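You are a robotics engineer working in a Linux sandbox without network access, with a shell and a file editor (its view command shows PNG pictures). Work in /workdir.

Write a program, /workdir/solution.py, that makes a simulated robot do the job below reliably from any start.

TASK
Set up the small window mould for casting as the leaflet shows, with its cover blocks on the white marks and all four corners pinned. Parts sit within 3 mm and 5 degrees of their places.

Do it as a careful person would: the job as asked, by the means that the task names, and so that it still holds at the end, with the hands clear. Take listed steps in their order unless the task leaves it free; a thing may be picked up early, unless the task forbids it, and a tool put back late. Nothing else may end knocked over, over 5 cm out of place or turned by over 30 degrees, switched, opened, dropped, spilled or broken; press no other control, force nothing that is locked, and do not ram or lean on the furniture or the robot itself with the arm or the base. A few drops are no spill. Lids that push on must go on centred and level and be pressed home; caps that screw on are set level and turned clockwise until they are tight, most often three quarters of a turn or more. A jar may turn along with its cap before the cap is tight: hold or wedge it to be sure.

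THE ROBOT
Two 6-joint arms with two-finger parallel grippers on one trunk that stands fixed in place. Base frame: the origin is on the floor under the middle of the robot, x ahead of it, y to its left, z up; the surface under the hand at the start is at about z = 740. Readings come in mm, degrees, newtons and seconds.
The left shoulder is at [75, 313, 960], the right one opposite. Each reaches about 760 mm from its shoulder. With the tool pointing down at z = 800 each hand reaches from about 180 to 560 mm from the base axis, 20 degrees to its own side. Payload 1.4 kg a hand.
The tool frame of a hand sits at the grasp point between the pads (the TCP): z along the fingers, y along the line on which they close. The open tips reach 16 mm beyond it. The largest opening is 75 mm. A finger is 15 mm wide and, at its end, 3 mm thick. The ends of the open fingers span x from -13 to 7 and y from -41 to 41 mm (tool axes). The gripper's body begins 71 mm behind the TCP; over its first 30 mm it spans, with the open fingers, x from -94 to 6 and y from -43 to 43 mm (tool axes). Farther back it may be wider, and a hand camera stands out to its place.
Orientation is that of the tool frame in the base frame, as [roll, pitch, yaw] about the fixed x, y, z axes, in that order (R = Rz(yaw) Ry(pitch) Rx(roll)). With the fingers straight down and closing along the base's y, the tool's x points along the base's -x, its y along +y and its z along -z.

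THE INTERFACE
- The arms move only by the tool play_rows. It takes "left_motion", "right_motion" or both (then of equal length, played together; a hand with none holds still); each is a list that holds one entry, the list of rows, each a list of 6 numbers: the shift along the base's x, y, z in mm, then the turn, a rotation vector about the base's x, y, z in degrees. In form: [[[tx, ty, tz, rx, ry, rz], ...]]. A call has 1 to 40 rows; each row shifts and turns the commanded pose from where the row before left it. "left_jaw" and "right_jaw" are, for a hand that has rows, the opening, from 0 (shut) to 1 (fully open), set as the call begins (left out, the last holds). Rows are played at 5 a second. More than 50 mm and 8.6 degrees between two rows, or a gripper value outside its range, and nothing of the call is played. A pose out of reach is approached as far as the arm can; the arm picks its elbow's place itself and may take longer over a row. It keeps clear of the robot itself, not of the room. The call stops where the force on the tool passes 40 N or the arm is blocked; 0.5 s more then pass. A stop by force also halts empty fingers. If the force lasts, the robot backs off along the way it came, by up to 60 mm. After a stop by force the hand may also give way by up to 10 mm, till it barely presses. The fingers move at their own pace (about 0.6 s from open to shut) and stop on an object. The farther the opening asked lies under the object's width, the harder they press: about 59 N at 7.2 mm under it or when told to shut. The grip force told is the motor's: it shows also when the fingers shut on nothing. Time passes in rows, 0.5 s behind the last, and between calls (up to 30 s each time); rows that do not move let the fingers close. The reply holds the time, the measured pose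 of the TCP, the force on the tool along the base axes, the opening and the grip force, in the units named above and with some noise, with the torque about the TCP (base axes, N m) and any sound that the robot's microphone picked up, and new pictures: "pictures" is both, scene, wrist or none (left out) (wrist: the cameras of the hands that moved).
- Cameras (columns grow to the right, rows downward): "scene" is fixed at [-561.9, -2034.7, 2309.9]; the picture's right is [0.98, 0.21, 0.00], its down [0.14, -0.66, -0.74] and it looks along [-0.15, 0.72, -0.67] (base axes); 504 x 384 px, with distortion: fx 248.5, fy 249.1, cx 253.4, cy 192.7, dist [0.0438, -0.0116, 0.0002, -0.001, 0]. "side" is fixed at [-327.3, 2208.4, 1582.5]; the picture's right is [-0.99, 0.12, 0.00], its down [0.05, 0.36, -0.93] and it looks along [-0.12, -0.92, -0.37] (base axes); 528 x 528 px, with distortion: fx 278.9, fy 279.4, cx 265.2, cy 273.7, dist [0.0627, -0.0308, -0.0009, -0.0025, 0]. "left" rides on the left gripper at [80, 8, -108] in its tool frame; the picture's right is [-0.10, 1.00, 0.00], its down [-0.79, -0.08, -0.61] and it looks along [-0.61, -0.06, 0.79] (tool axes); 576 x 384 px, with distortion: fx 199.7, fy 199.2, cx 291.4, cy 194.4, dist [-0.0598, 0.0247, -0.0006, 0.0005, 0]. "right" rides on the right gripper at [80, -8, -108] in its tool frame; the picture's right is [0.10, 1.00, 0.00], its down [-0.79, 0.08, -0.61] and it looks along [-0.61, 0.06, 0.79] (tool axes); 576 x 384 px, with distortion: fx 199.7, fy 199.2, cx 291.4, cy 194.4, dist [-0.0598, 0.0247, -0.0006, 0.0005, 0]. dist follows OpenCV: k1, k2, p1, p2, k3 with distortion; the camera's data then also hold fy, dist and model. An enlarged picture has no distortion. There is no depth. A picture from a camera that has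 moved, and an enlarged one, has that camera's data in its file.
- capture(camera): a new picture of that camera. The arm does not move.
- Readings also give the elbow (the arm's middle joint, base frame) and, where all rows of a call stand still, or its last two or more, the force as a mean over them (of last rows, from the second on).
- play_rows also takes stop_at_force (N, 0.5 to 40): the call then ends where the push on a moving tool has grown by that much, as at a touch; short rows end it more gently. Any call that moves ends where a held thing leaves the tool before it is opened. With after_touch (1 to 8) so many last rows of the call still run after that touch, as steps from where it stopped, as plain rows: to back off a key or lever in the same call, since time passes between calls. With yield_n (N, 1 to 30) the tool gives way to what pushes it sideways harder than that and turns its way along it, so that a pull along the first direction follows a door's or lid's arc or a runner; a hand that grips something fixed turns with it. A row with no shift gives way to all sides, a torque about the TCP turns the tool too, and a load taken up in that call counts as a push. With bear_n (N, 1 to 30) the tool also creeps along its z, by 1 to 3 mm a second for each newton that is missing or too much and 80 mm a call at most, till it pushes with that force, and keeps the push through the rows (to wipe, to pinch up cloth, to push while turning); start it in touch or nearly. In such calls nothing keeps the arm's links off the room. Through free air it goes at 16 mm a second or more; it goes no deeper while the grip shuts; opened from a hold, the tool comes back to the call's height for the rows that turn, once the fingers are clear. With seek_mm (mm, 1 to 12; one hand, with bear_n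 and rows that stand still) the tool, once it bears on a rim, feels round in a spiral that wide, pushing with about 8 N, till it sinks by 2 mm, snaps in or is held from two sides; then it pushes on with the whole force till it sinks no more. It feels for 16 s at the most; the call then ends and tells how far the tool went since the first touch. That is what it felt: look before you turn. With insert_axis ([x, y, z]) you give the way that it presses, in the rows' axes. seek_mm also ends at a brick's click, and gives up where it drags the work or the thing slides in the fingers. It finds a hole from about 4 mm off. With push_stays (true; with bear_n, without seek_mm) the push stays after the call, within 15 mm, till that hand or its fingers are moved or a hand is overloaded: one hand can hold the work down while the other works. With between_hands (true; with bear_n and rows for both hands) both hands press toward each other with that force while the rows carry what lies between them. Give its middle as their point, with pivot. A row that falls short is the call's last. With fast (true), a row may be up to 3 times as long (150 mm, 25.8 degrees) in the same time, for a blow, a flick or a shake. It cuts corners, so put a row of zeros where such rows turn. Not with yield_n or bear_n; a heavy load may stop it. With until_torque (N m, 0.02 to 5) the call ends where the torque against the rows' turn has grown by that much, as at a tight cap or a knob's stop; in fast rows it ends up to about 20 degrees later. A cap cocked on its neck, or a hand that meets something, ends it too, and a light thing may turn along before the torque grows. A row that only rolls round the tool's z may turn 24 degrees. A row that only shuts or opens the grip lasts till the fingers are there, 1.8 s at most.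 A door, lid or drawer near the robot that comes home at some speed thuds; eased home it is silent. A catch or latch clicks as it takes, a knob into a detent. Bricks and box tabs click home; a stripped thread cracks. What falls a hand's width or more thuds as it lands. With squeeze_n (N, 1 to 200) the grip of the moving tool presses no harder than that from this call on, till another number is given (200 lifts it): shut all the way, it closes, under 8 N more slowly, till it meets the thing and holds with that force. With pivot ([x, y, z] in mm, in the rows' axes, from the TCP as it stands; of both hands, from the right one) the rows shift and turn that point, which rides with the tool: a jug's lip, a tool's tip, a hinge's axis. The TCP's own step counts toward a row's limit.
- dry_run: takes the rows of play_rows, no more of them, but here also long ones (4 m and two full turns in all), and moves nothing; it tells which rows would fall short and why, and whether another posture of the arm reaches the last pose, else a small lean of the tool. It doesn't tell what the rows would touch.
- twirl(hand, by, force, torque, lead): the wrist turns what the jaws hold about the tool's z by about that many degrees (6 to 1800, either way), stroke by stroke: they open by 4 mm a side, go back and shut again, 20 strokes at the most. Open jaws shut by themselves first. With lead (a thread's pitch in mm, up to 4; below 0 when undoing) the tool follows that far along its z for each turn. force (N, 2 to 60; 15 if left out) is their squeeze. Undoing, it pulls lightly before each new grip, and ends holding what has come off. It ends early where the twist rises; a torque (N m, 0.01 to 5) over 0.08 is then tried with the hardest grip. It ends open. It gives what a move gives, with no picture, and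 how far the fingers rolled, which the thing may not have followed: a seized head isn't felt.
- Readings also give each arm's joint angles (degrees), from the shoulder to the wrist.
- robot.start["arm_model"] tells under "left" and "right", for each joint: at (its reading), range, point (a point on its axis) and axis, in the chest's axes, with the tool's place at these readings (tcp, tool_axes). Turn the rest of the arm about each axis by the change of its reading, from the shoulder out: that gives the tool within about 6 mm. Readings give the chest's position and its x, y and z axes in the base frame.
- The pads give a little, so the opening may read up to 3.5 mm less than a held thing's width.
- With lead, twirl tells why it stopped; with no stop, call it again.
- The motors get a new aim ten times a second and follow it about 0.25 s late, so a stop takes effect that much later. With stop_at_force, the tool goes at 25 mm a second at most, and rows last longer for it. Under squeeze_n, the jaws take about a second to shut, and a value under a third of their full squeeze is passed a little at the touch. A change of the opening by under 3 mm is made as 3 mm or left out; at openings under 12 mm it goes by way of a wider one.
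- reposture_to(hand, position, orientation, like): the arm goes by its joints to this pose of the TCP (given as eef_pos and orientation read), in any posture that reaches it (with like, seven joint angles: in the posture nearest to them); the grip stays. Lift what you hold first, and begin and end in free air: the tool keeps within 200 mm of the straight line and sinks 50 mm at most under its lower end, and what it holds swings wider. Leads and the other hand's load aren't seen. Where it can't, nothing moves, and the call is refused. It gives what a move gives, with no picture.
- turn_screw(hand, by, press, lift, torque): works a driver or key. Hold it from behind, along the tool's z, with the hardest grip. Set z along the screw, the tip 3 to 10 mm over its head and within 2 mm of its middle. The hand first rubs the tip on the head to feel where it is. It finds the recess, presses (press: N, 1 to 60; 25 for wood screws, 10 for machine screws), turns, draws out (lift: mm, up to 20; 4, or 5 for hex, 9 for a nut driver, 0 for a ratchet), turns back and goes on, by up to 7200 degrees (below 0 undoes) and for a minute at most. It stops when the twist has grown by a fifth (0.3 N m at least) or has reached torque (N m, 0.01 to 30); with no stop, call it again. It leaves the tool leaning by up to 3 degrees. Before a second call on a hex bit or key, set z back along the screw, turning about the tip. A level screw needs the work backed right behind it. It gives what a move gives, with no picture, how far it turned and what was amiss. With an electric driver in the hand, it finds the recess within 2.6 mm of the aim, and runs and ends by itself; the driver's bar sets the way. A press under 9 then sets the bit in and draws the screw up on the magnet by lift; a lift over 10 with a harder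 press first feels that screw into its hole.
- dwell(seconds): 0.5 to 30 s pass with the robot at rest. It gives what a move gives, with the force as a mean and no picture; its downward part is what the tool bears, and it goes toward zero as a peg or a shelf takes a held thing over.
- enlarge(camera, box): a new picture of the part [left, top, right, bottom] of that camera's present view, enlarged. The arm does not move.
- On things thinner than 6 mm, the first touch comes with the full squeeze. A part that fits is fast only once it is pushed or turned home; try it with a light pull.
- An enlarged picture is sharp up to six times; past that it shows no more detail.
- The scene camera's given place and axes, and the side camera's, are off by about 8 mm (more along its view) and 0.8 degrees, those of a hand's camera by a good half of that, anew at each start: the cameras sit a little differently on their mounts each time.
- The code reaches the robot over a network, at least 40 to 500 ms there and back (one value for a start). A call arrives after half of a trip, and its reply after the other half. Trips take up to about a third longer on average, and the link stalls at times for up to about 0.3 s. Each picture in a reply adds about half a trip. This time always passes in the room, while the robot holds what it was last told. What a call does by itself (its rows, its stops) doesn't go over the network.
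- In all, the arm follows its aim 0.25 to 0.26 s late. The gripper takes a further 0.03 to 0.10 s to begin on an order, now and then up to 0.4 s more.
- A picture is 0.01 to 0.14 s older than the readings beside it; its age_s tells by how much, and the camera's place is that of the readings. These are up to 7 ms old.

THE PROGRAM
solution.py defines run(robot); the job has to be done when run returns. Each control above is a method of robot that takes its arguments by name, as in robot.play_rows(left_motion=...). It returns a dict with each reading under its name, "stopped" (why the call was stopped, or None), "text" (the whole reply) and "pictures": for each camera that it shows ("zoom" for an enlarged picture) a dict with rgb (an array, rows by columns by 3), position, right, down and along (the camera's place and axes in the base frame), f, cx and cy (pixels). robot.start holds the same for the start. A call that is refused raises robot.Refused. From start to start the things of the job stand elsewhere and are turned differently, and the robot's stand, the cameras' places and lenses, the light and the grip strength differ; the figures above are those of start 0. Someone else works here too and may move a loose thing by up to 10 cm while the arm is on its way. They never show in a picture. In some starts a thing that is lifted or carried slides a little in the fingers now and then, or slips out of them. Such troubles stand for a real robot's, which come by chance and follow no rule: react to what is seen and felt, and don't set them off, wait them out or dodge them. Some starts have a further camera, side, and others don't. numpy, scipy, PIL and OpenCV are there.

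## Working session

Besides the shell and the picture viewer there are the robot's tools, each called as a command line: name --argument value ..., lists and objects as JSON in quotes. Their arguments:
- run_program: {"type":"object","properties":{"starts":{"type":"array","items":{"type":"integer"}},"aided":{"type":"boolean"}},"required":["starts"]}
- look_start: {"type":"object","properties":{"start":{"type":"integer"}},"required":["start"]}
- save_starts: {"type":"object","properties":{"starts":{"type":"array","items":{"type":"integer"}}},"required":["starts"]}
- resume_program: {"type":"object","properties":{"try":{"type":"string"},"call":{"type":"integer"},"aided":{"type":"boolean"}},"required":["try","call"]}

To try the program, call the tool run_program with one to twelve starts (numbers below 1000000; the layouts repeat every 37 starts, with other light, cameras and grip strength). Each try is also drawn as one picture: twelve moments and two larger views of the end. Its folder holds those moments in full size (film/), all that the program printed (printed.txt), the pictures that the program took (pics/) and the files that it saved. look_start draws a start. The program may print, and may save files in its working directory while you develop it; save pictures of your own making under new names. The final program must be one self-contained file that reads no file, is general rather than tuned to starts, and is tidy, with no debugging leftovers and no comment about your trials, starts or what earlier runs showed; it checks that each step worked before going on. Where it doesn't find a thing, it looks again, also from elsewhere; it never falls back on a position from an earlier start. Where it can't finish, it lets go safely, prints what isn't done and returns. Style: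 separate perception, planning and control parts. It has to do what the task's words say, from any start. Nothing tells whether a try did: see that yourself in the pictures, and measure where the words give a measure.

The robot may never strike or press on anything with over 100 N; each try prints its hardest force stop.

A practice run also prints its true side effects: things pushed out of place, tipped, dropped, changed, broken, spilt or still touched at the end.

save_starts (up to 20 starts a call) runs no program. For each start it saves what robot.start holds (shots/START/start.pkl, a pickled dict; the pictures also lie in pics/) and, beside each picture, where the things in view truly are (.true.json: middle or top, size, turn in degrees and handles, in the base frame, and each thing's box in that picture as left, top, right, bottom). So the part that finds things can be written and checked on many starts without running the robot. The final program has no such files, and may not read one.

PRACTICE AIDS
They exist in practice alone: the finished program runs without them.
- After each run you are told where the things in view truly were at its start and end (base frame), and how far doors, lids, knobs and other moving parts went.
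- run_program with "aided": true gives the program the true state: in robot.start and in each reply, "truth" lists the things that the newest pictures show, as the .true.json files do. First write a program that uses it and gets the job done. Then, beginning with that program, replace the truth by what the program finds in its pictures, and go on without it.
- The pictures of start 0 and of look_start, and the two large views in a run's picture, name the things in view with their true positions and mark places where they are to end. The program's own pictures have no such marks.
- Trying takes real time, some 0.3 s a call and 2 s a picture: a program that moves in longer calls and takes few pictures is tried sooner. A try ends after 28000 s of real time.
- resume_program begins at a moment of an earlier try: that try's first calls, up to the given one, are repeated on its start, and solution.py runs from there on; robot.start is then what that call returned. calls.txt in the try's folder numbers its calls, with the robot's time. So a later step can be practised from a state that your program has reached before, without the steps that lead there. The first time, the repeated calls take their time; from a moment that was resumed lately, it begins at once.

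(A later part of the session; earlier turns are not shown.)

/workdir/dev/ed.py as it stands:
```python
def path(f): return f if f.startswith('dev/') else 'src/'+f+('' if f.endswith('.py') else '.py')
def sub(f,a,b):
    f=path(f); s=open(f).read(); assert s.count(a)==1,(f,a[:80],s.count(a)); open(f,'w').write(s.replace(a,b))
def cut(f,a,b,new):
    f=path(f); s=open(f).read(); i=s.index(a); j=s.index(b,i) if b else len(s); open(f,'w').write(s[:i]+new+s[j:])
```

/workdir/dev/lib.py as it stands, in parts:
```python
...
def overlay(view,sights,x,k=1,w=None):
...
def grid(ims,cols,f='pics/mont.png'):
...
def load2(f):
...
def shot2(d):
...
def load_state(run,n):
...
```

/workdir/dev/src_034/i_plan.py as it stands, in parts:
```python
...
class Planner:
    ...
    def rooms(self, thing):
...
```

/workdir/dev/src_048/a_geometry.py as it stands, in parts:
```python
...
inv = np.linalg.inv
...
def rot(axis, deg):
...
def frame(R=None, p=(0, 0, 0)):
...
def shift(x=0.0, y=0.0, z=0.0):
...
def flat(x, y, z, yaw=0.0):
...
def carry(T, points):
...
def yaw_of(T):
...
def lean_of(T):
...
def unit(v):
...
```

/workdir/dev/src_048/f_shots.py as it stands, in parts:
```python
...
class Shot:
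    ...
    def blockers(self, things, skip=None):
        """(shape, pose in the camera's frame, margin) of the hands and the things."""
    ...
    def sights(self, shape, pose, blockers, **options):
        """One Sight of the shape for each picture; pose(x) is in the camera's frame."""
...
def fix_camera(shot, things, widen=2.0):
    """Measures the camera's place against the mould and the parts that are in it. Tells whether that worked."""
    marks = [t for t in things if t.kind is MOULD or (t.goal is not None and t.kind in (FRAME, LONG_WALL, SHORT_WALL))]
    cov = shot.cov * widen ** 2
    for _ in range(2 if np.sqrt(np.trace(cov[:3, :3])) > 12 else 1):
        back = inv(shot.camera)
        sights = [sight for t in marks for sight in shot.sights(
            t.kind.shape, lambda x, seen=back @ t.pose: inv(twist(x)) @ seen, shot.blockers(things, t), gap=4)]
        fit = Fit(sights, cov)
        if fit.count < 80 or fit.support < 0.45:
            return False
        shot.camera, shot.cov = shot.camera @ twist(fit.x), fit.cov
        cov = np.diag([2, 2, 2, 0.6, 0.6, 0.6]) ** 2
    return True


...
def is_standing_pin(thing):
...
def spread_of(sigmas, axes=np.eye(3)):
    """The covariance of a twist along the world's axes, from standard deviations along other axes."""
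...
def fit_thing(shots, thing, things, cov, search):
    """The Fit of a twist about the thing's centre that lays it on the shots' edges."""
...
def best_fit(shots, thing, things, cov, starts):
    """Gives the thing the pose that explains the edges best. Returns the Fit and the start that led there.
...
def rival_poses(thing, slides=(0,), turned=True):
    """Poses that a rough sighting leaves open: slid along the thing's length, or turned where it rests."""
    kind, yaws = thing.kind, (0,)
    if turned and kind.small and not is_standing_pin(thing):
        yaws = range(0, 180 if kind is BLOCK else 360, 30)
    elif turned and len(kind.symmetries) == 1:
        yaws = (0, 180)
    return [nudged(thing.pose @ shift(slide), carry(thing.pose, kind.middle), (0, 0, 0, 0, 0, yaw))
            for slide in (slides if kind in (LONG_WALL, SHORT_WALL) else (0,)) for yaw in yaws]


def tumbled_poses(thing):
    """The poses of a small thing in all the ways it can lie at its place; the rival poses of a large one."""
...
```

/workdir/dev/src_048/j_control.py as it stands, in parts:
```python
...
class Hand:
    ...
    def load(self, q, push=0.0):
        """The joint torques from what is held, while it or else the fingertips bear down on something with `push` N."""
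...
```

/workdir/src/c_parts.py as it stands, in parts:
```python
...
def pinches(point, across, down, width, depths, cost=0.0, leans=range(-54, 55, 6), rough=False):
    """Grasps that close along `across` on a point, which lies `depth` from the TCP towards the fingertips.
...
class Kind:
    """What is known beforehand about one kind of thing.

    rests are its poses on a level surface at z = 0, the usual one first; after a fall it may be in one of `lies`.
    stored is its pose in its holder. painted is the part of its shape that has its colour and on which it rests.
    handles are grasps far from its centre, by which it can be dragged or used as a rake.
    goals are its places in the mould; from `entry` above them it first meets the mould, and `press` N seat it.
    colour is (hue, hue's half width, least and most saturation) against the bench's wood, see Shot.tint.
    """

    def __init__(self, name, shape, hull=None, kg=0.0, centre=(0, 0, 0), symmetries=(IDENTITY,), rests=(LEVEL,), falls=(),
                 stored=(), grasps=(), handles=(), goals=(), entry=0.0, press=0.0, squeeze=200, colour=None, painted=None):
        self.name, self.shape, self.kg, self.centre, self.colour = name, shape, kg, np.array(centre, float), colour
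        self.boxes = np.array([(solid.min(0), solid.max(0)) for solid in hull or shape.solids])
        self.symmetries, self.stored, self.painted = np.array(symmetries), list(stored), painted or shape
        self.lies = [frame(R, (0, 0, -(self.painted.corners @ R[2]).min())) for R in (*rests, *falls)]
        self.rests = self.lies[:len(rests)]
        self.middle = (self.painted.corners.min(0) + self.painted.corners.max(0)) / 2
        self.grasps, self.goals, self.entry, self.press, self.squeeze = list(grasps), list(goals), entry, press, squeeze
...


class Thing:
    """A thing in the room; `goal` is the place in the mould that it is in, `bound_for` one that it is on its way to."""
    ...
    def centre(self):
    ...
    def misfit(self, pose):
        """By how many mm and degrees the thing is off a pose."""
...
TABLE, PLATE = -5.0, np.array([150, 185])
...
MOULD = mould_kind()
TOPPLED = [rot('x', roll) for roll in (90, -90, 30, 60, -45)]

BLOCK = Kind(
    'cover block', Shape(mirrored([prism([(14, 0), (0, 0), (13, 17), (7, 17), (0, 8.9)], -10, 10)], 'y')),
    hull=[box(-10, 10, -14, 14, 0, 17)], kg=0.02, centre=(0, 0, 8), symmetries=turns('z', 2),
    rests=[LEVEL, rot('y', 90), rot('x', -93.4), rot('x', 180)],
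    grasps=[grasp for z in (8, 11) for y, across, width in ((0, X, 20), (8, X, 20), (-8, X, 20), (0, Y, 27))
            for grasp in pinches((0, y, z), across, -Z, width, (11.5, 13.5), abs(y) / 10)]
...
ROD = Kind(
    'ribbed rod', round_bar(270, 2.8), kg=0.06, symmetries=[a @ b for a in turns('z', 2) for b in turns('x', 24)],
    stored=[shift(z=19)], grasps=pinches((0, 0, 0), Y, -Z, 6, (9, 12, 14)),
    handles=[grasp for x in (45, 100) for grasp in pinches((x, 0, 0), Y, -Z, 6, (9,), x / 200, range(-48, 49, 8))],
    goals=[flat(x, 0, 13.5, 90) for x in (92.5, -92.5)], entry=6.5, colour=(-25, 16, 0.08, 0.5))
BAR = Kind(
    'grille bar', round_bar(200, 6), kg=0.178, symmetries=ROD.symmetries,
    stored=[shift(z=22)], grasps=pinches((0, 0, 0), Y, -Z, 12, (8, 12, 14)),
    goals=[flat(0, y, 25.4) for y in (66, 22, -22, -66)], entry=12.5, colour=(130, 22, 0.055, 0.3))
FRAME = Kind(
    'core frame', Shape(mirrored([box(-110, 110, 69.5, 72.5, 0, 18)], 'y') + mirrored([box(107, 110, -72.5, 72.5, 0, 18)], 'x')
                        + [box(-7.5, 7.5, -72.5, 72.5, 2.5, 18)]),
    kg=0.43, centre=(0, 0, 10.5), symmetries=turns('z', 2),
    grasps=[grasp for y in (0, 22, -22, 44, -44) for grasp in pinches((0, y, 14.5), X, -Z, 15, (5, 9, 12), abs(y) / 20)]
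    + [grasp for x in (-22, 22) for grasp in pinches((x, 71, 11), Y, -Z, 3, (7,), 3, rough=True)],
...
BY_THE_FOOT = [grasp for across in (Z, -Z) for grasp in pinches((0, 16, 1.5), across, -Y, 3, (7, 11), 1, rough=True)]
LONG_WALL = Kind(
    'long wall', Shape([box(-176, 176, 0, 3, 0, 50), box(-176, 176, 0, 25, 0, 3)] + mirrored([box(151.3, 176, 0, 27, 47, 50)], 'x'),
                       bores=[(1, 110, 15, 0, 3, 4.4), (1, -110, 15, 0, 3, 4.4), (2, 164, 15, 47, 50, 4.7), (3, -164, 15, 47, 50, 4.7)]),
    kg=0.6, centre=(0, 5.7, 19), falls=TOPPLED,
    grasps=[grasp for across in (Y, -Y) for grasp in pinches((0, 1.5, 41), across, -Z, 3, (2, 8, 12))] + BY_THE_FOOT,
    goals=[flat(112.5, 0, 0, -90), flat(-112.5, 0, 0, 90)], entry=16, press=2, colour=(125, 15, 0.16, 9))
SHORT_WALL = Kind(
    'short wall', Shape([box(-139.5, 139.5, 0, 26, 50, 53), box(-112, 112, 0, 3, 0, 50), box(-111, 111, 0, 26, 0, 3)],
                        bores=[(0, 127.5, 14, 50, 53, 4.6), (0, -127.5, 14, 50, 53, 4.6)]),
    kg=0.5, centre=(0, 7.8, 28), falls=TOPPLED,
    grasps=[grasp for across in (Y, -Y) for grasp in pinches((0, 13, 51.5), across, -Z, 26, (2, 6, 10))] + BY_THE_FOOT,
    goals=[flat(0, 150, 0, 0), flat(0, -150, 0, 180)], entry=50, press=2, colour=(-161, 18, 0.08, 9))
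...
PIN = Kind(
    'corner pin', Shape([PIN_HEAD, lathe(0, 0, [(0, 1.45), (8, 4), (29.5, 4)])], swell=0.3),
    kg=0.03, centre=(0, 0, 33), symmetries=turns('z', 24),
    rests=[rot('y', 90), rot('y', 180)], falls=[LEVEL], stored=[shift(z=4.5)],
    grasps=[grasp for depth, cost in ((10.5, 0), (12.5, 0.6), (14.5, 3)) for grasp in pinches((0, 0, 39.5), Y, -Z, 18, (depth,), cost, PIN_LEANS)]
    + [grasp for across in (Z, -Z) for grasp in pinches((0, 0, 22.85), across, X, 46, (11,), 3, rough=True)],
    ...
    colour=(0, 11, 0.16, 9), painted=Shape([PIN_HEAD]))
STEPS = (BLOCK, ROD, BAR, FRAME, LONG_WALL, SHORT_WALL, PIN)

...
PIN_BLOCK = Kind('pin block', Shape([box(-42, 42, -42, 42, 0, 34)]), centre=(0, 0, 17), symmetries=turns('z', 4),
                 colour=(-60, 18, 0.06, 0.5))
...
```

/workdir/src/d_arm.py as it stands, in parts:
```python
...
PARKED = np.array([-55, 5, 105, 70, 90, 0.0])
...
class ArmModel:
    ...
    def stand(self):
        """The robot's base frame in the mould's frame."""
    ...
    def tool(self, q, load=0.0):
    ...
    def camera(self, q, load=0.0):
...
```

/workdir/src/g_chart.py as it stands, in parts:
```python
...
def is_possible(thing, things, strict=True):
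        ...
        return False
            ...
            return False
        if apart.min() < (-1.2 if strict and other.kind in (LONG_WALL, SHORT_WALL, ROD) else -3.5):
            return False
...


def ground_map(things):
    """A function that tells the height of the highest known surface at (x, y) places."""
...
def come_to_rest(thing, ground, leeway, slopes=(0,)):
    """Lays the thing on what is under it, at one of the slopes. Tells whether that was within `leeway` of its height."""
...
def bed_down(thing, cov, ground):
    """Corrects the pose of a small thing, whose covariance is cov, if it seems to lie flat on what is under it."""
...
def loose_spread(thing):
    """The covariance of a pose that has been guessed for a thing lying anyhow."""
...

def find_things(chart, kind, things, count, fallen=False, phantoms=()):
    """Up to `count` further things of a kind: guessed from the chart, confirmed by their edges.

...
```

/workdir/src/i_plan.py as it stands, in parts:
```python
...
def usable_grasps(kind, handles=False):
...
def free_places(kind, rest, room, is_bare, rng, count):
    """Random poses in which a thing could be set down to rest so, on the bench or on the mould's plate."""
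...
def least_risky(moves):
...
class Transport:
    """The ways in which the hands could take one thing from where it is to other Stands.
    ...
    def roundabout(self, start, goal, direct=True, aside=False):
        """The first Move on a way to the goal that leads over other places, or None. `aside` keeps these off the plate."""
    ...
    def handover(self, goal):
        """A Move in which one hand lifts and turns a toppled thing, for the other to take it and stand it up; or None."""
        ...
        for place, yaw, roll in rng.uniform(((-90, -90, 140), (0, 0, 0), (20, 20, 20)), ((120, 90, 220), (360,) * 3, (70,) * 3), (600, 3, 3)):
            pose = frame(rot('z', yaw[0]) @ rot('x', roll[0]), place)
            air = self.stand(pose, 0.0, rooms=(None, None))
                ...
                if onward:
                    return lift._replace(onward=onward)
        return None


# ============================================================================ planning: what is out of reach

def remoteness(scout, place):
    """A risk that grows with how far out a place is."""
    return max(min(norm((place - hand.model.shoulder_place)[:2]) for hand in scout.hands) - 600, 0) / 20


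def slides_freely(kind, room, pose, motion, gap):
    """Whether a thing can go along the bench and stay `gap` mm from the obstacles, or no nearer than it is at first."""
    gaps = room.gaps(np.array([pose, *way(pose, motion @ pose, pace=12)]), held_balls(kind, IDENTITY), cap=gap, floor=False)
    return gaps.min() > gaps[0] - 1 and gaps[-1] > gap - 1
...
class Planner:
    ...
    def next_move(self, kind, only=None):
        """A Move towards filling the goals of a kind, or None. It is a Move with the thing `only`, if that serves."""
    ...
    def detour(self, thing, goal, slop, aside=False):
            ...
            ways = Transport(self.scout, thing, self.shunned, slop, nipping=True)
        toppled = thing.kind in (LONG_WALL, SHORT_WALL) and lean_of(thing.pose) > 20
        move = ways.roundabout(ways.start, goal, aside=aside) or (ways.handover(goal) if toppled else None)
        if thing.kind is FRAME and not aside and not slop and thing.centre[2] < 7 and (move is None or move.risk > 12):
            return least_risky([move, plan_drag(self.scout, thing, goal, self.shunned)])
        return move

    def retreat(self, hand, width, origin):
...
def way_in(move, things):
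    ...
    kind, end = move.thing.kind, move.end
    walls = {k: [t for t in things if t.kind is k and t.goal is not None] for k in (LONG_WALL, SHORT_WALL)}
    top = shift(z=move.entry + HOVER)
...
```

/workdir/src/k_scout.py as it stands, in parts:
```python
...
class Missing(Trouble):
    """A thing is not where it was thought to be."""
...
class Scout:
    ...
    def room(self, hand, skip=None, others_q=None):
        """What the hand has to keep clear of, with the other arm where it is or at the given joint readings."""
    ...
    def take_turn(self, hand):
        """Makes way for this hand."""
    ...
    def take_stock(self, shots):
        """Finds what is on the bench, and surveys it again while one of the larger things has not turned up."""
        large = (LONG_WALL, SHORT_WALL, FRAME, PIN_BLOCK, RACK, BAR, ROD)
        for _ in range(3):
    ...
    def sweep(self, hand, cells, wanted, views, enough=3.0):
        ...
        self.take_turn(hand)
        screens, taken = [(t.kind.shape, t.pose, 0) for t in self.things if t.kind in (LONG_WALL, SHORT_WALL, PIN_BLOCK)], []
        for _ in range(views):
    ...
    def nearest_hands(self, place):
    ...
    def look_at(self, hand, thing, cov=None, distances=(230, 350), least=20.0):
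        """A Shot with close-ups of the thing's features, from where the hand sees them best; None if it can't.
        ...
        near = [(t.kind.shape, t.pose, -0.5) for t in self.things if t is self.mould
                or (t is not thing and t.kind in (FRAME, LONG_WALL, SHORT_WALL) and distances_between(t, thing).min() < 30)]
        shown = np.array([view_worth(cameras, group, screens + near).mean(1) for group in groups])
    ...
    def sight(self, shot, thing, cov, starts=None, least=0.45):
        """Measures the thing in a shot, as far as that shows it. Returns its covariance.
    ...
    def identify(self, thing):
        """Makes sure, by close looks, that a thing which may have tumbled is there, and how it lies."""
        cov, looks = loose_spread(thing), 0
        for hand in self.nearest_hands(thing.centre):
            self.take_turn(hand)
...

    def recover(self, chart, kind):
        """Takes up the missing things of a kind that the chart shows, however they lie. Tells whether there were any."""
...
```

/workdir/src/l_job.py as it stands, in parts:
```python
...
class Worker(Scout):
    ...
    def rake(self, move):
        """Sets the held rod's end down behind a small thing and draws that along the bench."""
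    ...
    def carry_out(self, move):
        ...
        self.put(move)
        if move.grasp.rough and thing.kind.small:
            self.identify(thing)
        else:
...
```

```bash
cd /workdir && export OMP_NUM_THREADS=1; cat > dev/q6.py <<'E'
import sys; sys.path.insert(0,'dev')
from lib import *
S,D=load2('runs/048_start25')
ns=[int(a) for a in sys.argv[1:]]
shots=[shot2(S[n])[0] for n in ns]; things=shot2(S[696])[1]; t=things[-1]; t.pose=S[696]['measures'][-1]['after']
print(t.kind.name,t.centre,[S[n]['fixed'] for n in ns],[s.camera[:3,3].round() for s in shots])
P0=t.pose.copy(); ground=ground_map(things[:-1]); res=[]
for roll in range(-45,46,15):
  for slide in (0,-15,15):
    t0=time.time(); t.pose=P0@shift(slide,*t.kind.centre[1:])@frame(rot('x',roll))@shift(*-t.kind.centre)
    fit,_=best_fit(shots,t,things,loose_spread(t),[t.pose]); u=Thing(t.kind,t.pose); come_to_rest(u,ground,30)
    print(roll,slide,f'sc{fit.score:.0f} sup{fit.support:.2f} n{fit.count}',t.centre,t.pose[:3,2],f'rise {(u.centre-t.centre)[2]:.1f} {time.time()-t0:.1f}s'); res.append((fit.score,t.pose))
t.pose=max(res,key=lambda r:r[0])[1]; pickle.dump(t.pose,open('/tmp/wall.pkl','wb'))
ims=[]
for sh in shots:
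    for v in sh.views[:1]: ims.append(overlay(v,sh.sights(t.kind.shape,lambda x:inv(sh.camera)@t.pose,sh.blockers(things,t),gap=3),np.zeros(7)))
grid(ims,3)
E
python dev/q6.py 682 684 686 688 692 696
```

```text
long wall [159.37 -49.91   4.51] [True, True, True, True, True, True] [array([ -48., -104.,  247.]), array([  1.,  82., 285.]), array([136.,  90., 227.]), array([ 95., 203., 338.]), array([ 40.,  73., 287.]), array([ 46.,  74., 247.])]
-45 0 sc-72 sup0.67 n2546 [167.47 -47.62   0.52] [-0.56  0.   -0.83] rise 32.4 1.0s
-45 -15 sc-50 sup0.67 n2436 [167.64 -69.39   0.05] [-0.56 -0.   -0.83] rise 34.1 0.9s
-45 15 sc-5 sup0.72 n2549 [168.59 -33.6   -1.05] [-0.55  0.   -0.84] rise 34.7 0.7s
-30 0 sc-23 sup0.82 n2176 [159.52 -44.6    4.8 ] [-0.89  0.   -0.45] rise 27.3 0.8s
-30 -15 sc-44 sup0.75 n2142 [160.04 -63.99   4.45] [-0.86  0.   -0.51] rise 25.4 0.7s
-30 15 sc3 sup0.85 n2162 [159.52 -34.32   4.87] [-0.89  0.   -0.45] rise 29.0 1.0s
-15 0 sc-19 sup0.76 n2406 [159.98 -44.28   4.4 ] [-0.87  0.   -0.49] rise 29.1 0.9s
-15 -15 sc-36 sup0.74 n2405 [160.01 -62.77   4.22] [-0.87  0.   -0.49] rise 29.3 0.9s
-15 15 sc11 sup0.79 n2485 [160.27 -34.04   3.91] [-0.87  0.   -0.49] rise 26.1 1.0s
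0 0 sc-17 sup0.75 n2938 [158.26 -49.87   6.18] [-0.96  0.   -0.28] rise 22.4 1.0s
0 -15 sc-25 sup0.74 n2667 [158.38 -64.87   5.86] [-0.96  0.   -0.29] rise 22.6 1.0s
0 15 sc-9 sup0.80 n2676 [158.28 -34.12   6.16] [-0.96  0.   -0.28] rise 23.5 1.1s
15 0 sc-46 sup0.73 n3021 [157.14 -49.21   8.  ] [-0.98  0.   -0.2 ] rise 18.7 1.2s
15 -15 sc-74 sup0.69 n3003 [156.89 -63.24   8.4 ] [-0.98  0.   -0.17] rise 18.2 1.1s
15 15 sc-31 sup0.71 n3011 [158.33 -33.8    6.37] [-1.    0.01 -0.06] rise 18.0 1.1s
30 0 sc-73 sup0.47 n3442 [160.94 -47.16   6.55] [-0.98  0.01  0.22] rise 15.0 1.2s
30 -15 sc-95 sup0.65 n3313 [153.87 -62.84  14.79] [-1.    0.    0.04] rise 21.9 1.3s
30 15 sc-30 sup0.72 n3072 [157.38 -35.27   8.4 ] [-1.   -0.   -0.01] rise 12.3 1.0s
45 0 sc-79 sup0.53 n3686 [155.79 -44.05  19.12] [-0.9  -0.02  0.44] rise 6.2 1.0s
45 -15 sc-93 sup0.48 n3442 [157.75 -62.82  11.59] [-0.96 -0.06  0.28] rise 19.8 1.1s
45 15 sc-37 sup0.74 n3226 [154.95 -33.21  12.92] [-1.    0.01  0.02] rise 9.2 1.2s
```

```bash
cd /workdir && export OMP_NUM_THREADS=1; cat dev/q5.py | head -20; C=3 python dev/q5.py runs/048_start25 160,-190,15 50 692 696 829 872 932 979 && cp pics/mont.png pics/m2.png;  C=3 python dev/q5.py runs/048_start25 160,125,15 50 682 684 829 872 833 979; python -c "
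import cv2,numpy as np; cv2.imwrite('pics/mont.png',np.vstack([cv2.imread('pics/m2.png'),cv2.imread('pics/mont.png')]))"
```

```text
# crops of raw shots around a world point: python dev/q5.py runs/X x,y,z half n n n
import sys; sys.path.insert(0,'dev')
from lib import *
D=pickle.load(open(sys.argv[1]+'/data.pkl','rb')); P=np.array(eval(sys.argv[2]),float); half=float(sys.argv[3]); ims=[]
for r in D['shots']:
    if str(r['n']) in sys.argv[4:] or (not sys.argv[4:]):
        p=dict(r['pics'][0]); im=cv2.imdecode(p["rgb"],1)[:,:,::-1].copy(); p["rgb"]=im; v=View(p); cam=r.get('camera',r['camera0']); L=carry(inv(cam),P)
        u=v.project(L[None])[0]; h=half*200/L[2]; s=160/h
        c=cv2.warpAffine(im,np.array([[s,0,160-s*u[0]],[0,s,160-s*u[1]]]),(320,320),flags=cv2.INTER_CUBIC); cv2.putText(c,f"{r['n']} {cam[:3,3].round()}",(3,14),0,.45,(0,0,255),1); ims.append(c)
grid(ims,int(os.environ.get('C',4)))
```

View /workdir/pics/mont.png

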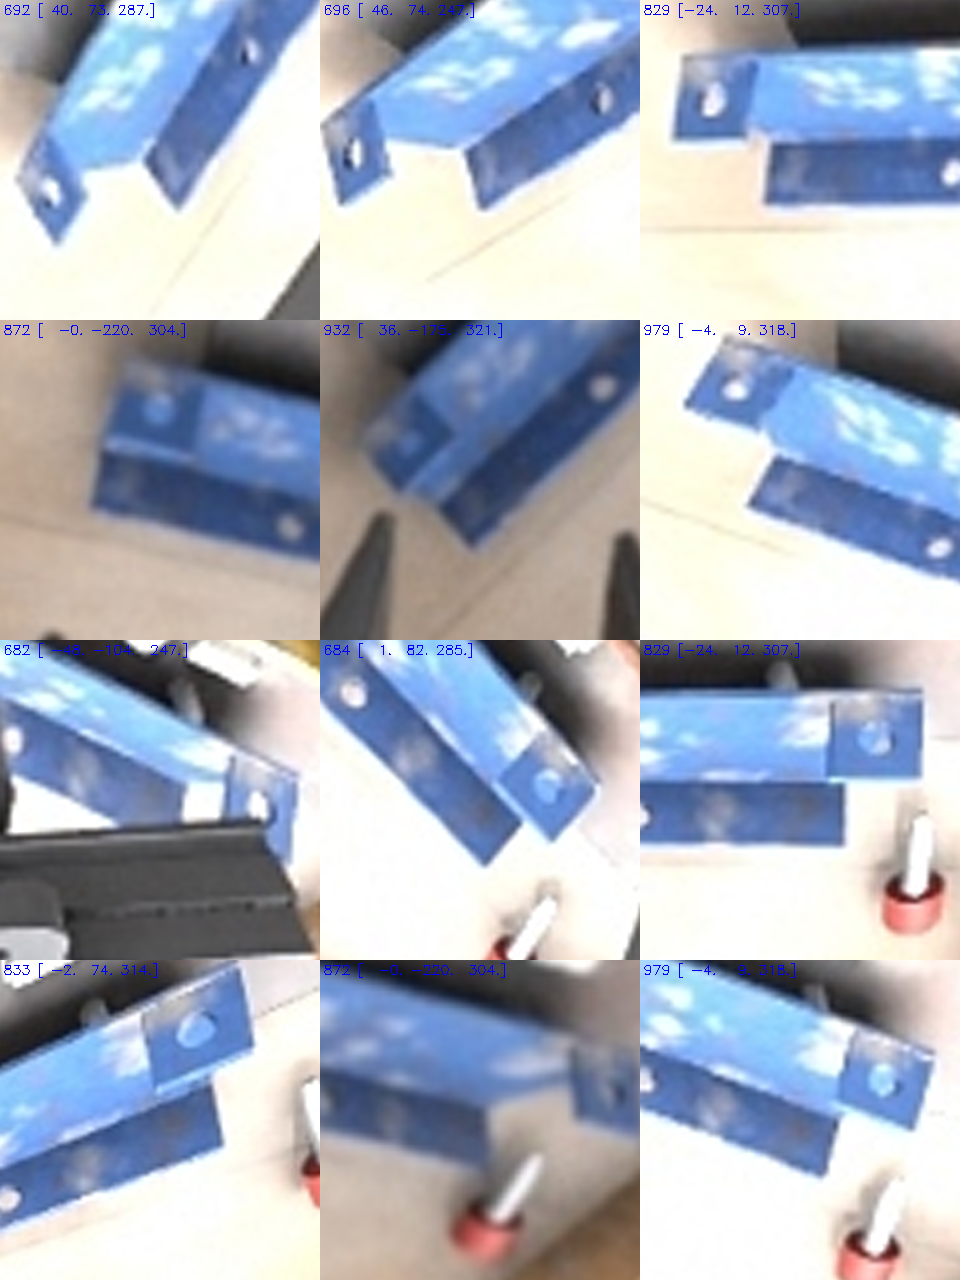

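```bash
cd /workdir && export OMP_NUM_THREADS=1; cat > dev/q6.py <<'E'
import sys; sys.path.insert(0,'dev')
from lib import *
S,D=load2('runs/048_start25')
ns=[int(a) for a in sys.argv[1:]]
shots=[shot2(S[n])[0] for n in ns]; things=shot2(S[696])[1]; t=things[-1]; t.pose=S[696]['measures'][-1]['after']
ground=ground_map(things[:-1]); res=[]
P0=flat(158,-35,0,-90)
for roll in range(15,106,15):
  for slide in (0,):
    t0=time.time(); t.pose=P0@frame(rot('x',roll))@shift(slide,*-t.kind.centre[1:]); come_to_rest(t,ground,60); c=t.centre
    fit,_=best_fit(shots,t,things,loose_spread(t),[t.pose]); u=Thing(t.kind,t.pose); come_to_rest(u,ground,30)
    print(roll,slide,c,f'sc{fit.score:.0f} sup{fit.support:.2f} n{fit.count}',t.centre,t.pose[:3,2],f'rise {(u.centre-t.centre)[2]:.1f} {time.time()-t0:.1f}s'); res.append((fit.score,t.pose))
t.pose=max(res,key=lambda r:r[0])[1]; pickle.dump(t.pose,open('/tmp/wall.pkl','wb'))
ims=[]
for sh in shots:
    for v in sh.views[:1]: ims.append(overlay(v,sh.sights(t.kind.shape,lambda x:inv(sh.camera)@t.pose,sh.blockers(things,t),gap=3),np.zeros(7)))
grid(ims,3)
E
python dev/q6.py 682 684 686 688 692 696; python dev/q6.py 692 696; python dev/q6.py 829 833;  python dev/q6.py 682 686 696 829 872 932; grep -n -A12 "^STATE 817 cpu 362" runs/048_start25/log.txt | cut -c1-200 | tail -3;  grep -n -B8 "^a long wall is not" runs/048_start25/log.txt | cut -c1-200
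```

```text
15 0 [158.   -35.    14.83] sc-172 sup0.38 n4812 [157.87 -32.71  14.64] [-0.32 -0.01  0.95] rise 1.3 1.6s
30 0 [158.  -35.   14.3] sc-139 sup0.43 n3705 [152.73 -33.42  19.25] [-0.42 -0.    0.91] rise -3.8 1.3s
45 0 [158.   -35.    12.47] sc255 sup0.88 n3890 [150.63 -32.77   9.76] [-0.86  0.    0.52] rise 0.3 1.2s
60 0 [158.   -35.     9.44] sc256 sup0.88 n3887 [150.64 -32.77   9.76] [-0.86  0.    0.52] rise 0.3 1.4s
75 0 [158.   -35.    13.48] sc-25 sup0.46 n3799 [152.9 -32.6  15.6] [-0.95 -0.01  0.32] rise -5.8 1.4s
90 0 [158.  -35.   21.7] sc-82 sup0.45 n3639 [153.92 -37.92  24.7 ] [-1.   -0.01 -0.06] rise -6.3 1.1s
105 0 [158.   -35.    29.53] sc-98 sup0.50 n3827 [150.68 -37.3   31.61] [-0.96  0.   -0.29] rise -14.2 1.3s
15 0 [158.   -35.    14.83] sc-151 sup0.29 n2553 [158.66 -36.49  22.12] [-0.44 -0.06  0.89] rise 2.6 1.0s
30 0 [158.  -35.   14.3] sc-136 sup0.39 n2837 [154.25 -34.92  15.95] [-0.47 -0.02  0.88] rise 1.2 0.8s
45 0 [158.   -35.    12.47] sc-86 sup0.43 n3150 [152.01 -35.63  12.42] [-0.63 -0.    0.77] rise 1.7 0.7s
60 0 [158.   -35.     9.44] sc199 sup0.88 n2865 [150.66 -32.78   9.73] [-0.86  0.    0.52] rise 0.4 0.9s
75 0 [158.   -35.    13.48] sc6 sup0.71 n2795 [154.18 -31.4    2.64] [-0.89 -0.    0.46] rise 6.8 0.8s
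90 0 [158.  -35.   21.7] sc-107 sup0.35 n2916 [150.79 -36.09  24.94] [-0.94 -0.    0.33] rise -17.9 0.7s
105 0 [158.   -35.    29.53] sc-82 sup0.38 n2429 [149.74 -40.65  34.1 ] [-0.95  0.   -0.3 ] rise -17.3 0.9s
15 0 [158.   -35.    14.83] sc-125 sup0.35 n2622 [161.54 -37.11  15.62] [-0.56 -0.02  0.83] rise 2.1 0.9s
30 0 [158.  -35.   14.3] sc-85 sup0.48 n3552 [156.2  -32.72  16.88] [-0.44  0.02  0.9 ] rise -0.1 0.9s
45 0 [158.   -35.    12.47] sc-50 sup0.48 n3097 [153.05 -33.06  13.94] [-0.64 -0.    0.77] rise 0.0 1.1s
60 0 [158.   -35.     9.44] sc171 sup0.87 n3175 [150.87 -32.45   9.78] [-0.86  0.01  0.51] rise 0.7 1.1s
75 0 [158.   -35.    13.48] sc171 sup0.87 n3172 [150.87 -32.44   9.78] [-0.86  0.01  0.51] rise 0.7 1.1s
90 0 [158.  -35.   21.7] sc6 sup0.43 n3147 [154.04 -32.45  14.51] [-0.93 -0.    0.36] rise -7.0 0.8s
105 0 [158.   -35.    29.53] sc-48 sup0.49 n2842 [154.53 -33.16  25.02] [-0.92 -0.   -0.39] rise 12.4 0.9s
15 0 [158.   -35.    14.83] sc-226 sup0.24 n5513 [160.48 -32.27  15.03] [-0.53 -0.01  0.85] rise 1.1 2.0s
30 0 [158.  -35.   14.3] sc-186 sup0.39 n6286 [156.58 -32.76  15.34] [-0.43  0.01  0.9 ] rise 1.2 1.4s
45 0 [158.   -35.    12.47] sc66 sup0.63 n5964 [150.93 -31.87  10.65] [-0.81  0.01  0.58] rise 1.2 2.0s
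60 0 [158.   -35.     9.44] sc214 sup0.87 n5910 [150.84 -31.96   9.78] [-0.86  0.01  0.51] rise 0.9 1.6s
75 0 [158.   -35.    13.48] sc203 sup0.85 n5906 [150.88 -32.13   9.69] [-0.86  0.01  0.51] rise 1.0 1.4s
90 0 [158.  -35.   21.7] sc-84 sup0.40 n5836 [154.2  -32.8   18.08] [-0.95  0.01  0.3 ] rise -8.4 1.5s
105 0 [158.   -35.    29.53] sc-124 sup0.48 n5448 [149.83 -36.    34.02] [-0.94  0.   -0.33] rise -16.2 1.3s
440-  IDENT 833 long wall at [156. -33.  25.] z-axis [-0.8  0.   0.6]
441-    look 837 l fix[ 0.1 -0.2 -0.2  0.  -0.1  0. ]
442-      measure n1564 sup0.56 sc-27 d[ 0.6  0.8 -0.5  0.3  0.5  0.3] sig[0.1 0.3 0.2] cam[-0.  -0.   0.2]
440-  IDENT 833 long wall at [156. -33.  25.] z-axis [-0.8  0.   0.6]
441-    look 837 l fix[ 0.1 -0.2 -0.2  0.  -0.1  0. ]
442-      measure n1564 sup0.56 sc-27 d[ 0.6  0.8 -0.5  0.3  0.5  0.3] sig[0.1 0.3 0.2] cam[-0.  -0.   0.2]
443-MOVE 837 long wall left risk6.6 [156. -32.] lean53 -> [118.   0.] lean6 goal grip[ 1.8  4.2 33.9] askew0
444-    settle 840 x1 [-2.2  0.5 -2.7  0.3  0.5  0.1]
445-    look 841 l fix[-1.7  0.9  0.4  0.4  0.4 -0.2]
446-      measure n166 sup0.62 sc-1 d[-2.7  0.  -0.1  0.  -0.1  0. ] sig[0.5 1.  0.3] cam[-0.  -0.   0.1]
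447-    settle 843 x2 [ 0.5 -0.7  1.3 -0.3 -0.3  0.1]
448:a long wall is not where it was
```

```bash
cd /workdir && export OMP_NUM_THREADS=1; cat > dev/q7.py <<'E'
import sys; sys.path.insert(0,'dev')
from lib import *
J=load_state('048_start25',817); P=pickle.load(open('/tmp/wall.pkl','rb'))
J.things=[t for t in J.things if not(t.kind is LONG_WALL and t.goal is None)]; J.lost=[]
t=Thing(LONG_WALL,P); J.things.append(t)
t0=time.time(); m=J.planner.next_move(LONG_WALL); print(time.time()-t0)
def show(m):
    if m is None: return print(None)
    print(m.thing.kind.name,m.hand.side,m.risk,m.grasp.rough,m.goal is not None,'lean',180-lean_of(m.start@m.grasp.tool),180-lean_of(m.end@m.grasp.tool),m.end[:3,3]); m.onward and show(m.onward)
show(m)
E
python dev/q7.py; grep -v "^    " runs/046_start27/log.txt | awk '/^RECOVER 739/ {p=1} p' | grep -v REVIEW | cut -c1-170 | head -24
```

```text
7.00494647026062
None
RECOVER 739 [('long wall', True, 0.0), (None, False, 30.4)]
STATE 741 cpu 266
  stock long wall [((90.0), (146.0), (0.88), (0.44))] FALLEN
  IDENT 757 long wall at [ 91. 146.  33.] z-axis [-0.5 -0.8 -0.3] err[-0.4  0.8  0. ] yaw0 tilt105
MOVE 796 core frame right risk9.8 [-1. -0.] lean6 -> [ 136. -275.] lean6 stage grip[-0.1  0.  13. ] askew0
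  picked 805 opening 15.8
  lower 812 True [ 0.8  0.2 -0.5  0.  -0.3  0.1]
  CHECK 818 off [ 0.2  1.8 -0.1] [1.8 0.2]
STATE 818 cpu 444
MOVE 822 grille bar right risk12.2 [ -1. -22.] lean0 -> [-176.  -13.] lean15 stage grip[-0.5  0.  14. ] askew0
  picked 830 opening 11.2
  lower 838 True [-0.3 -0.5  0.2 -0.1  0.1  0. ]
  CHECK 844 off [ 0.4 -1.6  0. ] [1.6 0.1]
STATE 844 cpu 472
MOVE 849 grille bar left risk11.3 [ 1. 22.] lean6 -> [171. 197.] lean6 stage grip[-0.5  0.  14. ] askew0
  picked 857 opening 10.9
  lower 869 True [-0.1 -1.1  0.8  0.  -0.   0.1]
  CHECK 879 off [-1.8 -1.7 -0.7] [2.  0.4]
STATE 879 cpu 497
MOVE 883 grille bar left risk11.1 [-1. 65.] lean0 -> [-29. 335.] lean0 stage grip[-0.5  0.  14. ] askew0
  picked 891 opening 10.9
  lower 898 True [ 0.3  0.6  1.5  0.1 -0.3  0.1]
  CHECK 904 off [-0.3 -0.2 -0. ] [0.3 0.1]
STATE 904 cpu 519
```

```bash
cd /workdir && export OMP_NUM_THREADS=1; cat > dev/ee.py <<'E'
from ed import *
sub('c_parts',"TOPPLED = [rot('x', roll) for roll in (90, -90, 30, 60, -45)]","TOPPLED = [rot('x', roll) for roll in (90, 60, 30, -45, -90)]")
sub('c_parts',"LONG_WALL = Kind(\n",'''ASTRIDE = [grasp for sign in (1, -1) for x in (0, 45, -45)
           for y, across, down, width in ((13, rot('x', 26) @ Z, rot('x', 26) @ -Y, 58), (1.5, Z, Y, 52))
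           for grasp in pinches((x, y, 26), sign * across, down, width, (2, 8), 2 + abs(x) / 25, range(-48, 49, 12), rough=True)]
LONG_WALL = Kind(
''')
sub('c_parts',"kg=0.6, centre=(0, 5.7, 19), falls=TOPPLED,","kg=0.6, centre=(0, 5.7, 19), falls=TOPPLED, handles=ASTRIDE,")
sub('c_parts',"kg=0.5, centre=(0, 7.8, 28), falls=TOPPLED,","kg=0.5, centre=(0, 7.8, 28), falls=TOPPLED, handles=ASTRIDE,")
sub('c_parts',"    handles are grasps far from its centre, by which it can be dragged or used as a rake.","    handles are further grasps, by which it can be dragged, used as a rake or taken up after a fall.")
sub('c_parts',"STEPS = (BLOCK, ROD, BAR, FRAME, LONG_WALL, SHORT_WALL, PIN)","WALLS = (LONG_WALL, SHORT_WALL)\nSTEPS = (BLOCK, ROD, BAR, FRAME, *WALLS, PIN)")
sub('f_shots',"t.kind in (FRAME, LONG_WALL, SHORT_WALL))]","t.kind in (FRAME, *WALLS))]")
sub('f_shots',"if kind in (LONG_WALL, SHORT_WALL) else","if kind in WALLS else")
sub('g_chart',"other.kind in (LONG_WALL, SHORT_WALL, ROD)","other.kind in (*WALLS, ROD)")
sub('i_plan',"for k in (LONG_WALL, SHORT_WALL)}","for k in WALLS}")
sub('k_scout',"large = (LONG_WALL, SHORT_WALL, FRAME,","large = (*WALLS, FRAME,")
sub('k_scout',"t.kind in (LONG_WALL, SHORT_WALL, PIN_BLOCK)]","t.kind in (*WALLS, PIN_BLOCK)]")
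sub('k_scout',"t.kind in (FRAME, LONG_WALL, SHORT_WALL) and","t.kind in (FRAME, *WALLS) and")
sub('g_chart',"def find_things(chart",'''def fit_toppled(shots, wall, things, ground):
    """Tries a wall in all the ways in which it could have come to rest where the shots show it. Tells whether one fits."""
    kind, seen, starts = wall.kind, wall.centre, [wall.pose]
    ray = np.mean([unit(seen - shot.camera[:3, 3]) for shot in shots], axis=0)
    for turn, roll in itertools.product((0, 180), range(-105, 106, 15)):
        trial = Thing(kind, shift(*seen) @ frame(rot('z', turn)) @ flat(0, 0, 0, yaw_of(wall.pose)) @ frame(rot('x', roll)) @ shift(*-kind.centre))
        for _ in range(2):
            come_to_rest(trial, ground, 60, np.linspace(-0.14, 0.14, 15))
            trial.pose = shift(*(seen + ray * (trial.centre - seen)[2] / ray[2] - trial.centre)) @ trial.pose
        if not any(np.less(trial.misfit(pose), (4, 5)).all() for pose in starts):
            starts.append(trial.pose)
    fit, _ = best_fit(shots, wall, things, spread_of((9, 5, 3, 6, 3, 1.5), rot('z', yaw_of(wall.pose))), starts)
    return fit.support > 0.55 and fit.score > 0


def find_things(chart''')
cut('k_scout',"        cov, looks = loose_spread(thing), 0\n","    def recover(self",'''        cov, shots, ground = loose_spread(thing), [], ground_map([other for other in self.things if other is not thing])
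        for hand in self.nearest_hands(thing.centre):
            self.take_turn(hand)
            for shot in filter(None, (self.look_at(hand, thing, cov) for _ in range(2 - len(shots)))):
                shots.append(shot)
                if thing.kind not in WALLS:
                    cov = self.sight(shot, thing, cov + 0.1 * loose_spread(thing), tumbled_poses(thing), least=0.55)
            if len(shots) == 2:
                break
        if thing.kind in WALLS and shots and not fit_toppled(shots, thing, self.things, ground):
            raise Missing(thing)
        if thing.kind.small and not is_standing_pin(thing):
            bed_down(thing, cov, ground)

''')
sub('i_plan',"""rot('z', yaw[0]) @ rot('x', roll[0]), place)""","""rot('z', yaw[0]) @ rot('x', np.copysign(roll[0], self.thing.pose[2, 1])), place)""")
sub('i_plan',"""                    return lift._replace(onward=onward)
        return None
""","""                    return lift._replace(onward=onward)
        return None

    def lay_out(self):
        \"\"\"A Move that takes a toppled thing to the open bench, where it comes to lie on its back; or None.\"\"\"
        scout, kind, moves = self.scout, self.thing.kind, []
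        for rest in kind.lies[1:4] if np.isfinite(self.start.risks).any() else ():
            for pose in free_places(kind, rest, self.rooms[0], scout.is_bare, scout.rng, 30):
                move = self.move(self.start, self.stand(pose, 0.0, chosen=np.isfinite(self.start.risks)))
                if np.isfinite(move.risk):
                    lying = self.stand(pose @ inv(rest) @ kind.lies[1], 6.0)
                    moves.append(move._replace(risk=move.risk + (lying.risks + self.costs).min()))
        return least_risky(moves)
""")
sub('i_plan',"""        toppled = thing.kind in (LONG_WALL, SHORT_WALL) and lean_of(thing.pose) > 20
        move = ways.roundabout(ways.start, goal, aside=aside) or (ways.handover(goal) if toppled else None)
""","""        move = ways.roundabout(ways.start, goal, aside=aside)
        if move is None and thing.kind in WALLS and lean_of(thing.pose) > 20:
            ways = Transport(self.scout, thing, self.shunned, slop, grasps=usable_grasps(thing.kind, handles=True))
            return ways.handover(goal) or ways.lay_out()
""")
sub('l_job',"        if move.grasp.rough and thing.kind.small:\n","        if move.grasp.rough:\n")
E
python dev/ee.py; cat > dev/q6.py <<'E'
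import sys; sys.path.insert(0,'dev')
from lib import *
for run,ns in (('048_start25',(692,696)),('048_start25',(829,833)),('048_start25',(975,979)),('048_start25',(859,863)),('046_start27',(753,757)),('045_start32',(921,925))):
    S,D=load2('runs/'+run); ns=[min(S,key=lambda m:abs(m-n)) for n in ns]
    shots=[shot2(S[n])[0] for n in ns]; things=shot2(S[ns[0]])[1]; t=things[-1]; c=t.centre; t0=time.time()
    ok=fit_toppled(shots,t,things,ground_map(things[:-1])); f=fit_thing(shots,t,things,0.01*loose_spread(t),False)
    print(run,ns,t.kind.name,c,'->',ok,t.centre,t.pose[:3,2],f'sup{f.support:.2f} sc{f.score:.0f} {time.time()-t0:.0f}s',flush=True)
E
python dev/q6.py & python dev/q7.py; wait
```

```text
3.3946142196655273
long wall left 10.2558671864577 True False lean 13.198070816875912 12.639829564076365 [-120.09  370.08   -5.  ]
048_start25 [692, 696] long wall [153.42 -44.87  15.5 ] -> True [150.66 -32.78   9.72] [-0.86  0.    0.52] sup0.88 sc197 12s
048_start25 [829, 833] long wall [124.95 -42.79  24.91] -> False [124.13 -33.49  15.85] [ 0.5  -0.01  0.87] sup0.40 sc-49 14s
048_start25 [975, 979] long wall [154.01 -34.45  14.34] -> True [150.89 -32.66   9.74] [-0.86  0.    0.51] sup0.93 sc247 11s
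048_start25 [859, 863] long wall [145.57 -95.02   7.87] -> False [140.7 -98.9  25.2] [0.88 0.   0.47] sup0.56 sc-30 11s
046_start27 [753, 757] long wall [ 90.14 146.09  33.71] -> True [ 90.92 145.3   34.31] [-0.53 -0.81 -0.26] sup0.88 sc122 15s
045_start32 [921, 925] short wall [-174.85    8.66   23.47] -> True [-175.73    8.6    24.79] [ 0.04 -0.01  1.  ] sup0.98 sc110 11s
```

```bash
cd /workdir && export OMP_NUM_THREADS=1; cat > dev/ee.py <<'E'
from ed import *
cut('g_chart',"def fit_toppled(","def find_things(chart",'''def toppled_poses(wall, ray, ground):
    """The poses in which a wall could have come to rest, with its centre on the same line of sight."""
    kind, seen, poses = wall.kind, wall.centre, [wall.pose]
    for turn, roll in itertools.product((0, 180), range(-105, 106, 15)):
        trial = Thing(kind, flat(*seen, yaw_of(wall.pose) + turn) @ frame(rot('x', roll)) @ shift(*-kind.centre))
        for _ in range(2):
            come_to_rest(trial, ground, 60, np.linspace(-0.14, 0.14, 15))
            trial.pose = shift(*(seen + ray * (trial.centre - seen)[2] / ray[2] - trial.centre)) @ trial.pose
        if not any(np.less(trial.misfit(pose), (4, 5)).all() for pose in poses):
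            poses.append(trial.pose)
    return poses


def fit_toppled(shots, wall, things, ground):
    """Lays a wall that has fallen on the edges in the shots. Tells whether there is a pose that fits."""
    guess, axes = wall.pose, rot('z', yaw_of(wall.pose))
    ray = np.mean([unit(wall.centre - shot.camera[:3, 3]) for shot in shots], axis=0)
    for aside in (0, 18, -18):
        starts = toppled_poses(Thing(wall.kind, shift(*axes @ Y * aside) @ guess), ray, ground)
        fit, _ = best_fit(shots, wall, things, spread_of((9, 5, 3, 6, 3, 1.5), axes), starts)
        if fit.support > 0.6 and fit.score > 15:
            return True
    wall.pose = guess
    return False


''')
E
python dev/ee.py; cat > dev/q7.py <<'E'
import sys; sys.path.insert(0,'dev')
from lib import *
kind=WALLS[int(sys.argv[1])]; rng=np.random.default_rng(int(sys.argv[1]))
J=load_state('048_start25',817); J.lost=[]; base=[t for t in J.things if not(t.kind is LONG_WALL and t.goal is None)]
if kind is SHORT_WALL:
    w=Thing(LONG_WALL,LONG_WALL.goals[0]); w.goal=w.pose; base=[t for t in base if t.kind is not SHORT_WALL]+[w]
J.things=base; room=J.room(J.hands[0],None,PARKED)
cases=[('lean',pickle.load(open('/tmp/wall.pkl','rb')))]*(kind is LONG_WALL)+[(n,p) for n,i in (('back',1),('face',5)) for p in free_places(kind,kind.lies[i],room,J.is_bare,rng,40)[:5]]
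for name,P in cases:
    t=Thing(kind,P); J.things=base+[t]; line=f'{kind.name} {name} {t.centre[:2].round()} y{yaw_of(P):.0f}:'; t0=time.time()
    for _ in range(4):
        m=J.planner.next_move(kind,t)
        if m is None: line+=' NONE'; break
        if m.thing is not t: line+=' other'; break
        line+=f' {m.hand.side[0]} r{m.risk:.0f} w{m.grasp.width} x{m.grasp.tool[0,3]:.0f} lean{180-lean_of(m.start@m.grasp.tool):.0f}'+(' HAND' if m.onward else '')+';'
        m=m.onward or m
        if m.goal is not None: line+=' goal'; break
        t.pose=m.end
        if lean_of(m.end)>20: t.pose=flat(*m.end[:2,3],TABLE if abs(m.end[2,3]-TABLE)<2 else 0,yaw_of(m.end))@kind.lies[1]
    print(line,f'{time.time()-t0:.0f}s',flush=True)
E
nproc; python dev/q7.py 0 > /tmp/a.txt & python dev/q7.py 1 > /tmp/b.txt & sed -i "s/(('048_start25',(692,696)),('048_start25',(829,833)).*:$/(('048_start25',(829,833)),('048_start25',(859,863))):/" dev/q6.py; python dev/q6.py; wait; cat /tmp/a.txt /tmp/b.txt
```

```text
1
048_start25 [829, 833] long wall [124.95 -42.79  24.91] -> False [124.95 -42.79  24.91] [ 0.74 -0.    0.67] sup0.20 sc-127 68s
048_start25 [859, 863] long wall [145.57 -95.02   7.87] -> False [145.57 -95.02   7.87] [ 0.93 -0.    0.36] sup0.53 sc-87 56s
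long wall lean [151. -32.] y-90: l r10 w58 x0 lean13; l r5 w3 x-0 lean6 HAND; l r4 w3 x-1 lean24; goal 32s
long wall back [-167. -503.] y-90: r r8 w3 x-0 lean6 HAND; l r4 w3 x0 lean12; goal 22s
long wall back [265. 429.] y180: l r6 w3 x5 lean36 HAND; l r3 w3 x-1 lean18; goal 18s
long wall back [368. 500.] y-158: NONE 19s
long wall back [ 82. 405.] y19: l r5 w3 x-0 lean0 HAND; l r4 w3 x-1 lean30; goal 18s
long wall back [-143.  346.] y180: l r6 w3 x-1 lean6 HAND; l r3 w3 x-1 lean18; goal 24s
long wall face [ 276. -132.] y90: NONE 10s
long wall face [240. 395.] y0: NONE 19s
long wall face [ 124. -408.] y89: NONE 19s
long wall face [ 103. -399.] y93: NONE 13s
long wall face [ 145. -520.] y-90: NONE 13s
short wall back [274. -94.] y90: NONE 50s
short wall back [ -5. 300.] y180: l r5 w3 x0 lean0 HAND; l r3 w26 x-1 lean12; goal 21s
short wall back [ 230. -228.] y77: r r5 w3 x-3 lean24 HAND; l r3 w26 x-0 lean6; goal 23s
short wall back [  99. -399.] y-90: r r5 w3 x0 lean0 HAND; l r3 w26 x-0 lean6; goal 20s
short wall back [193. 299.] y-131: l r5 w3 x3 lean18 HAND; l r3 w26 x-1 lean18; goal 16s
short wall face [-51. 406.] y180: l r6 w52 x0 lean0 HAND; l r4 w26 x-2 lean36; goal 5s
short wall face [ 213. -249.] y-101: r r6 w52 x1 lean24 HAND; l r3 w26 x-0 lean0; goal 5s
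short wall face [-177.  451.] y-47: l r6 w52 x0 lean0 HAND; l r4 w26 x-1 lean30; goal 6s
short wall face [ 212. -508.] y90: NONE 32s
short wall face [-122.  421.] y180: l r6 w52 x0 lean0 HAND; l r4 w26 x-2 lean42; goal 5s
```

```bash
cd /workdir && export OMP_NUM_THREADS=1; cat > dev/q6.py <<'E'
import sys; sys.path.insert(0,'dev')
from lib import *
S,D=load2('runs/048_start25'); ns=(829,833)
shots=[shot2(S[n])[0] for n in ns]; things=shot2(S[ns[0]])[1]; wall=things[-1]; ground=ground_map(things[:-1])
guess, axes = wall.pose, rot('z', yaw_of(wall.pose)); print(yaw_of(guess),guess)
ray = np.mean([unit(wall.centre - shot.camera[:3, 3]) for shot in shots], axis=0)
for aside in (18,-18):
    for p in toppled_poses(Thing(wall.kind, shift(*axes @ Y * aside) @ guess), ray, ground):
        if p[0,2]<-.6 and p[0,1]>0: print(aside,carry(p,wall.kind.centre),p[:3,2],p[:3,0])
E
python dev/q6.py
```

```text
-91.22162073651333 [[ -0.02   0.67   0.74 107.04]
 [ -1.    -0.03  -0.   -42.55]
 [  0.02  -0.74   0.67  16.37]
 [  0.     0.     0.     1.  ]]
18 [149.42 -47.17  11.53] [-0.8   0.02  0.6 ] [-0.02 -1.   -0.  ]
18 [150.43 -47.79   9.44] [-0.87  0.02  0.5 ] [-0.02 -1.    0.  ]
18 [150.42 -47.78   9.47] [-0.95  0.02  0.3 ] [-0.02 -1.   -0.02]
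18 [149.11 -46.98  12.17] [-1.    0.02  0.06] [-0.02 -1.   -0.06]
18 [151.52 -48.47   7.18] [-1.    0.02  0.02] [-0.02 -1.   -0.01]
-18 [109.86 -44.2   18.9 ] [-0.62  0.01  0.79] [-0.02 -1.   -0.  ]
-18 [110.55 -44.63  17.47] [-0.71  0.02  0.71] [-0.02 -1.    0.  ]
-18 [107.73 -42.88  23.3 ] [-0.85 -0.02  0.53] [-0.02 -1.   -0.06]
-18 [ 95.87 -35.56  47.79] [-0.96  0.02  0.27] [-0.02 -1.    0.01]
-18 [ 91.78 -33.03  56.26] [-1.    0.02  0.02] [-0.02 -1.    0.01]
-18 [ 95.04 -35.05  49.51] [-1.    0.03 -0.04] [ 0.03  1.   -0.01]
```

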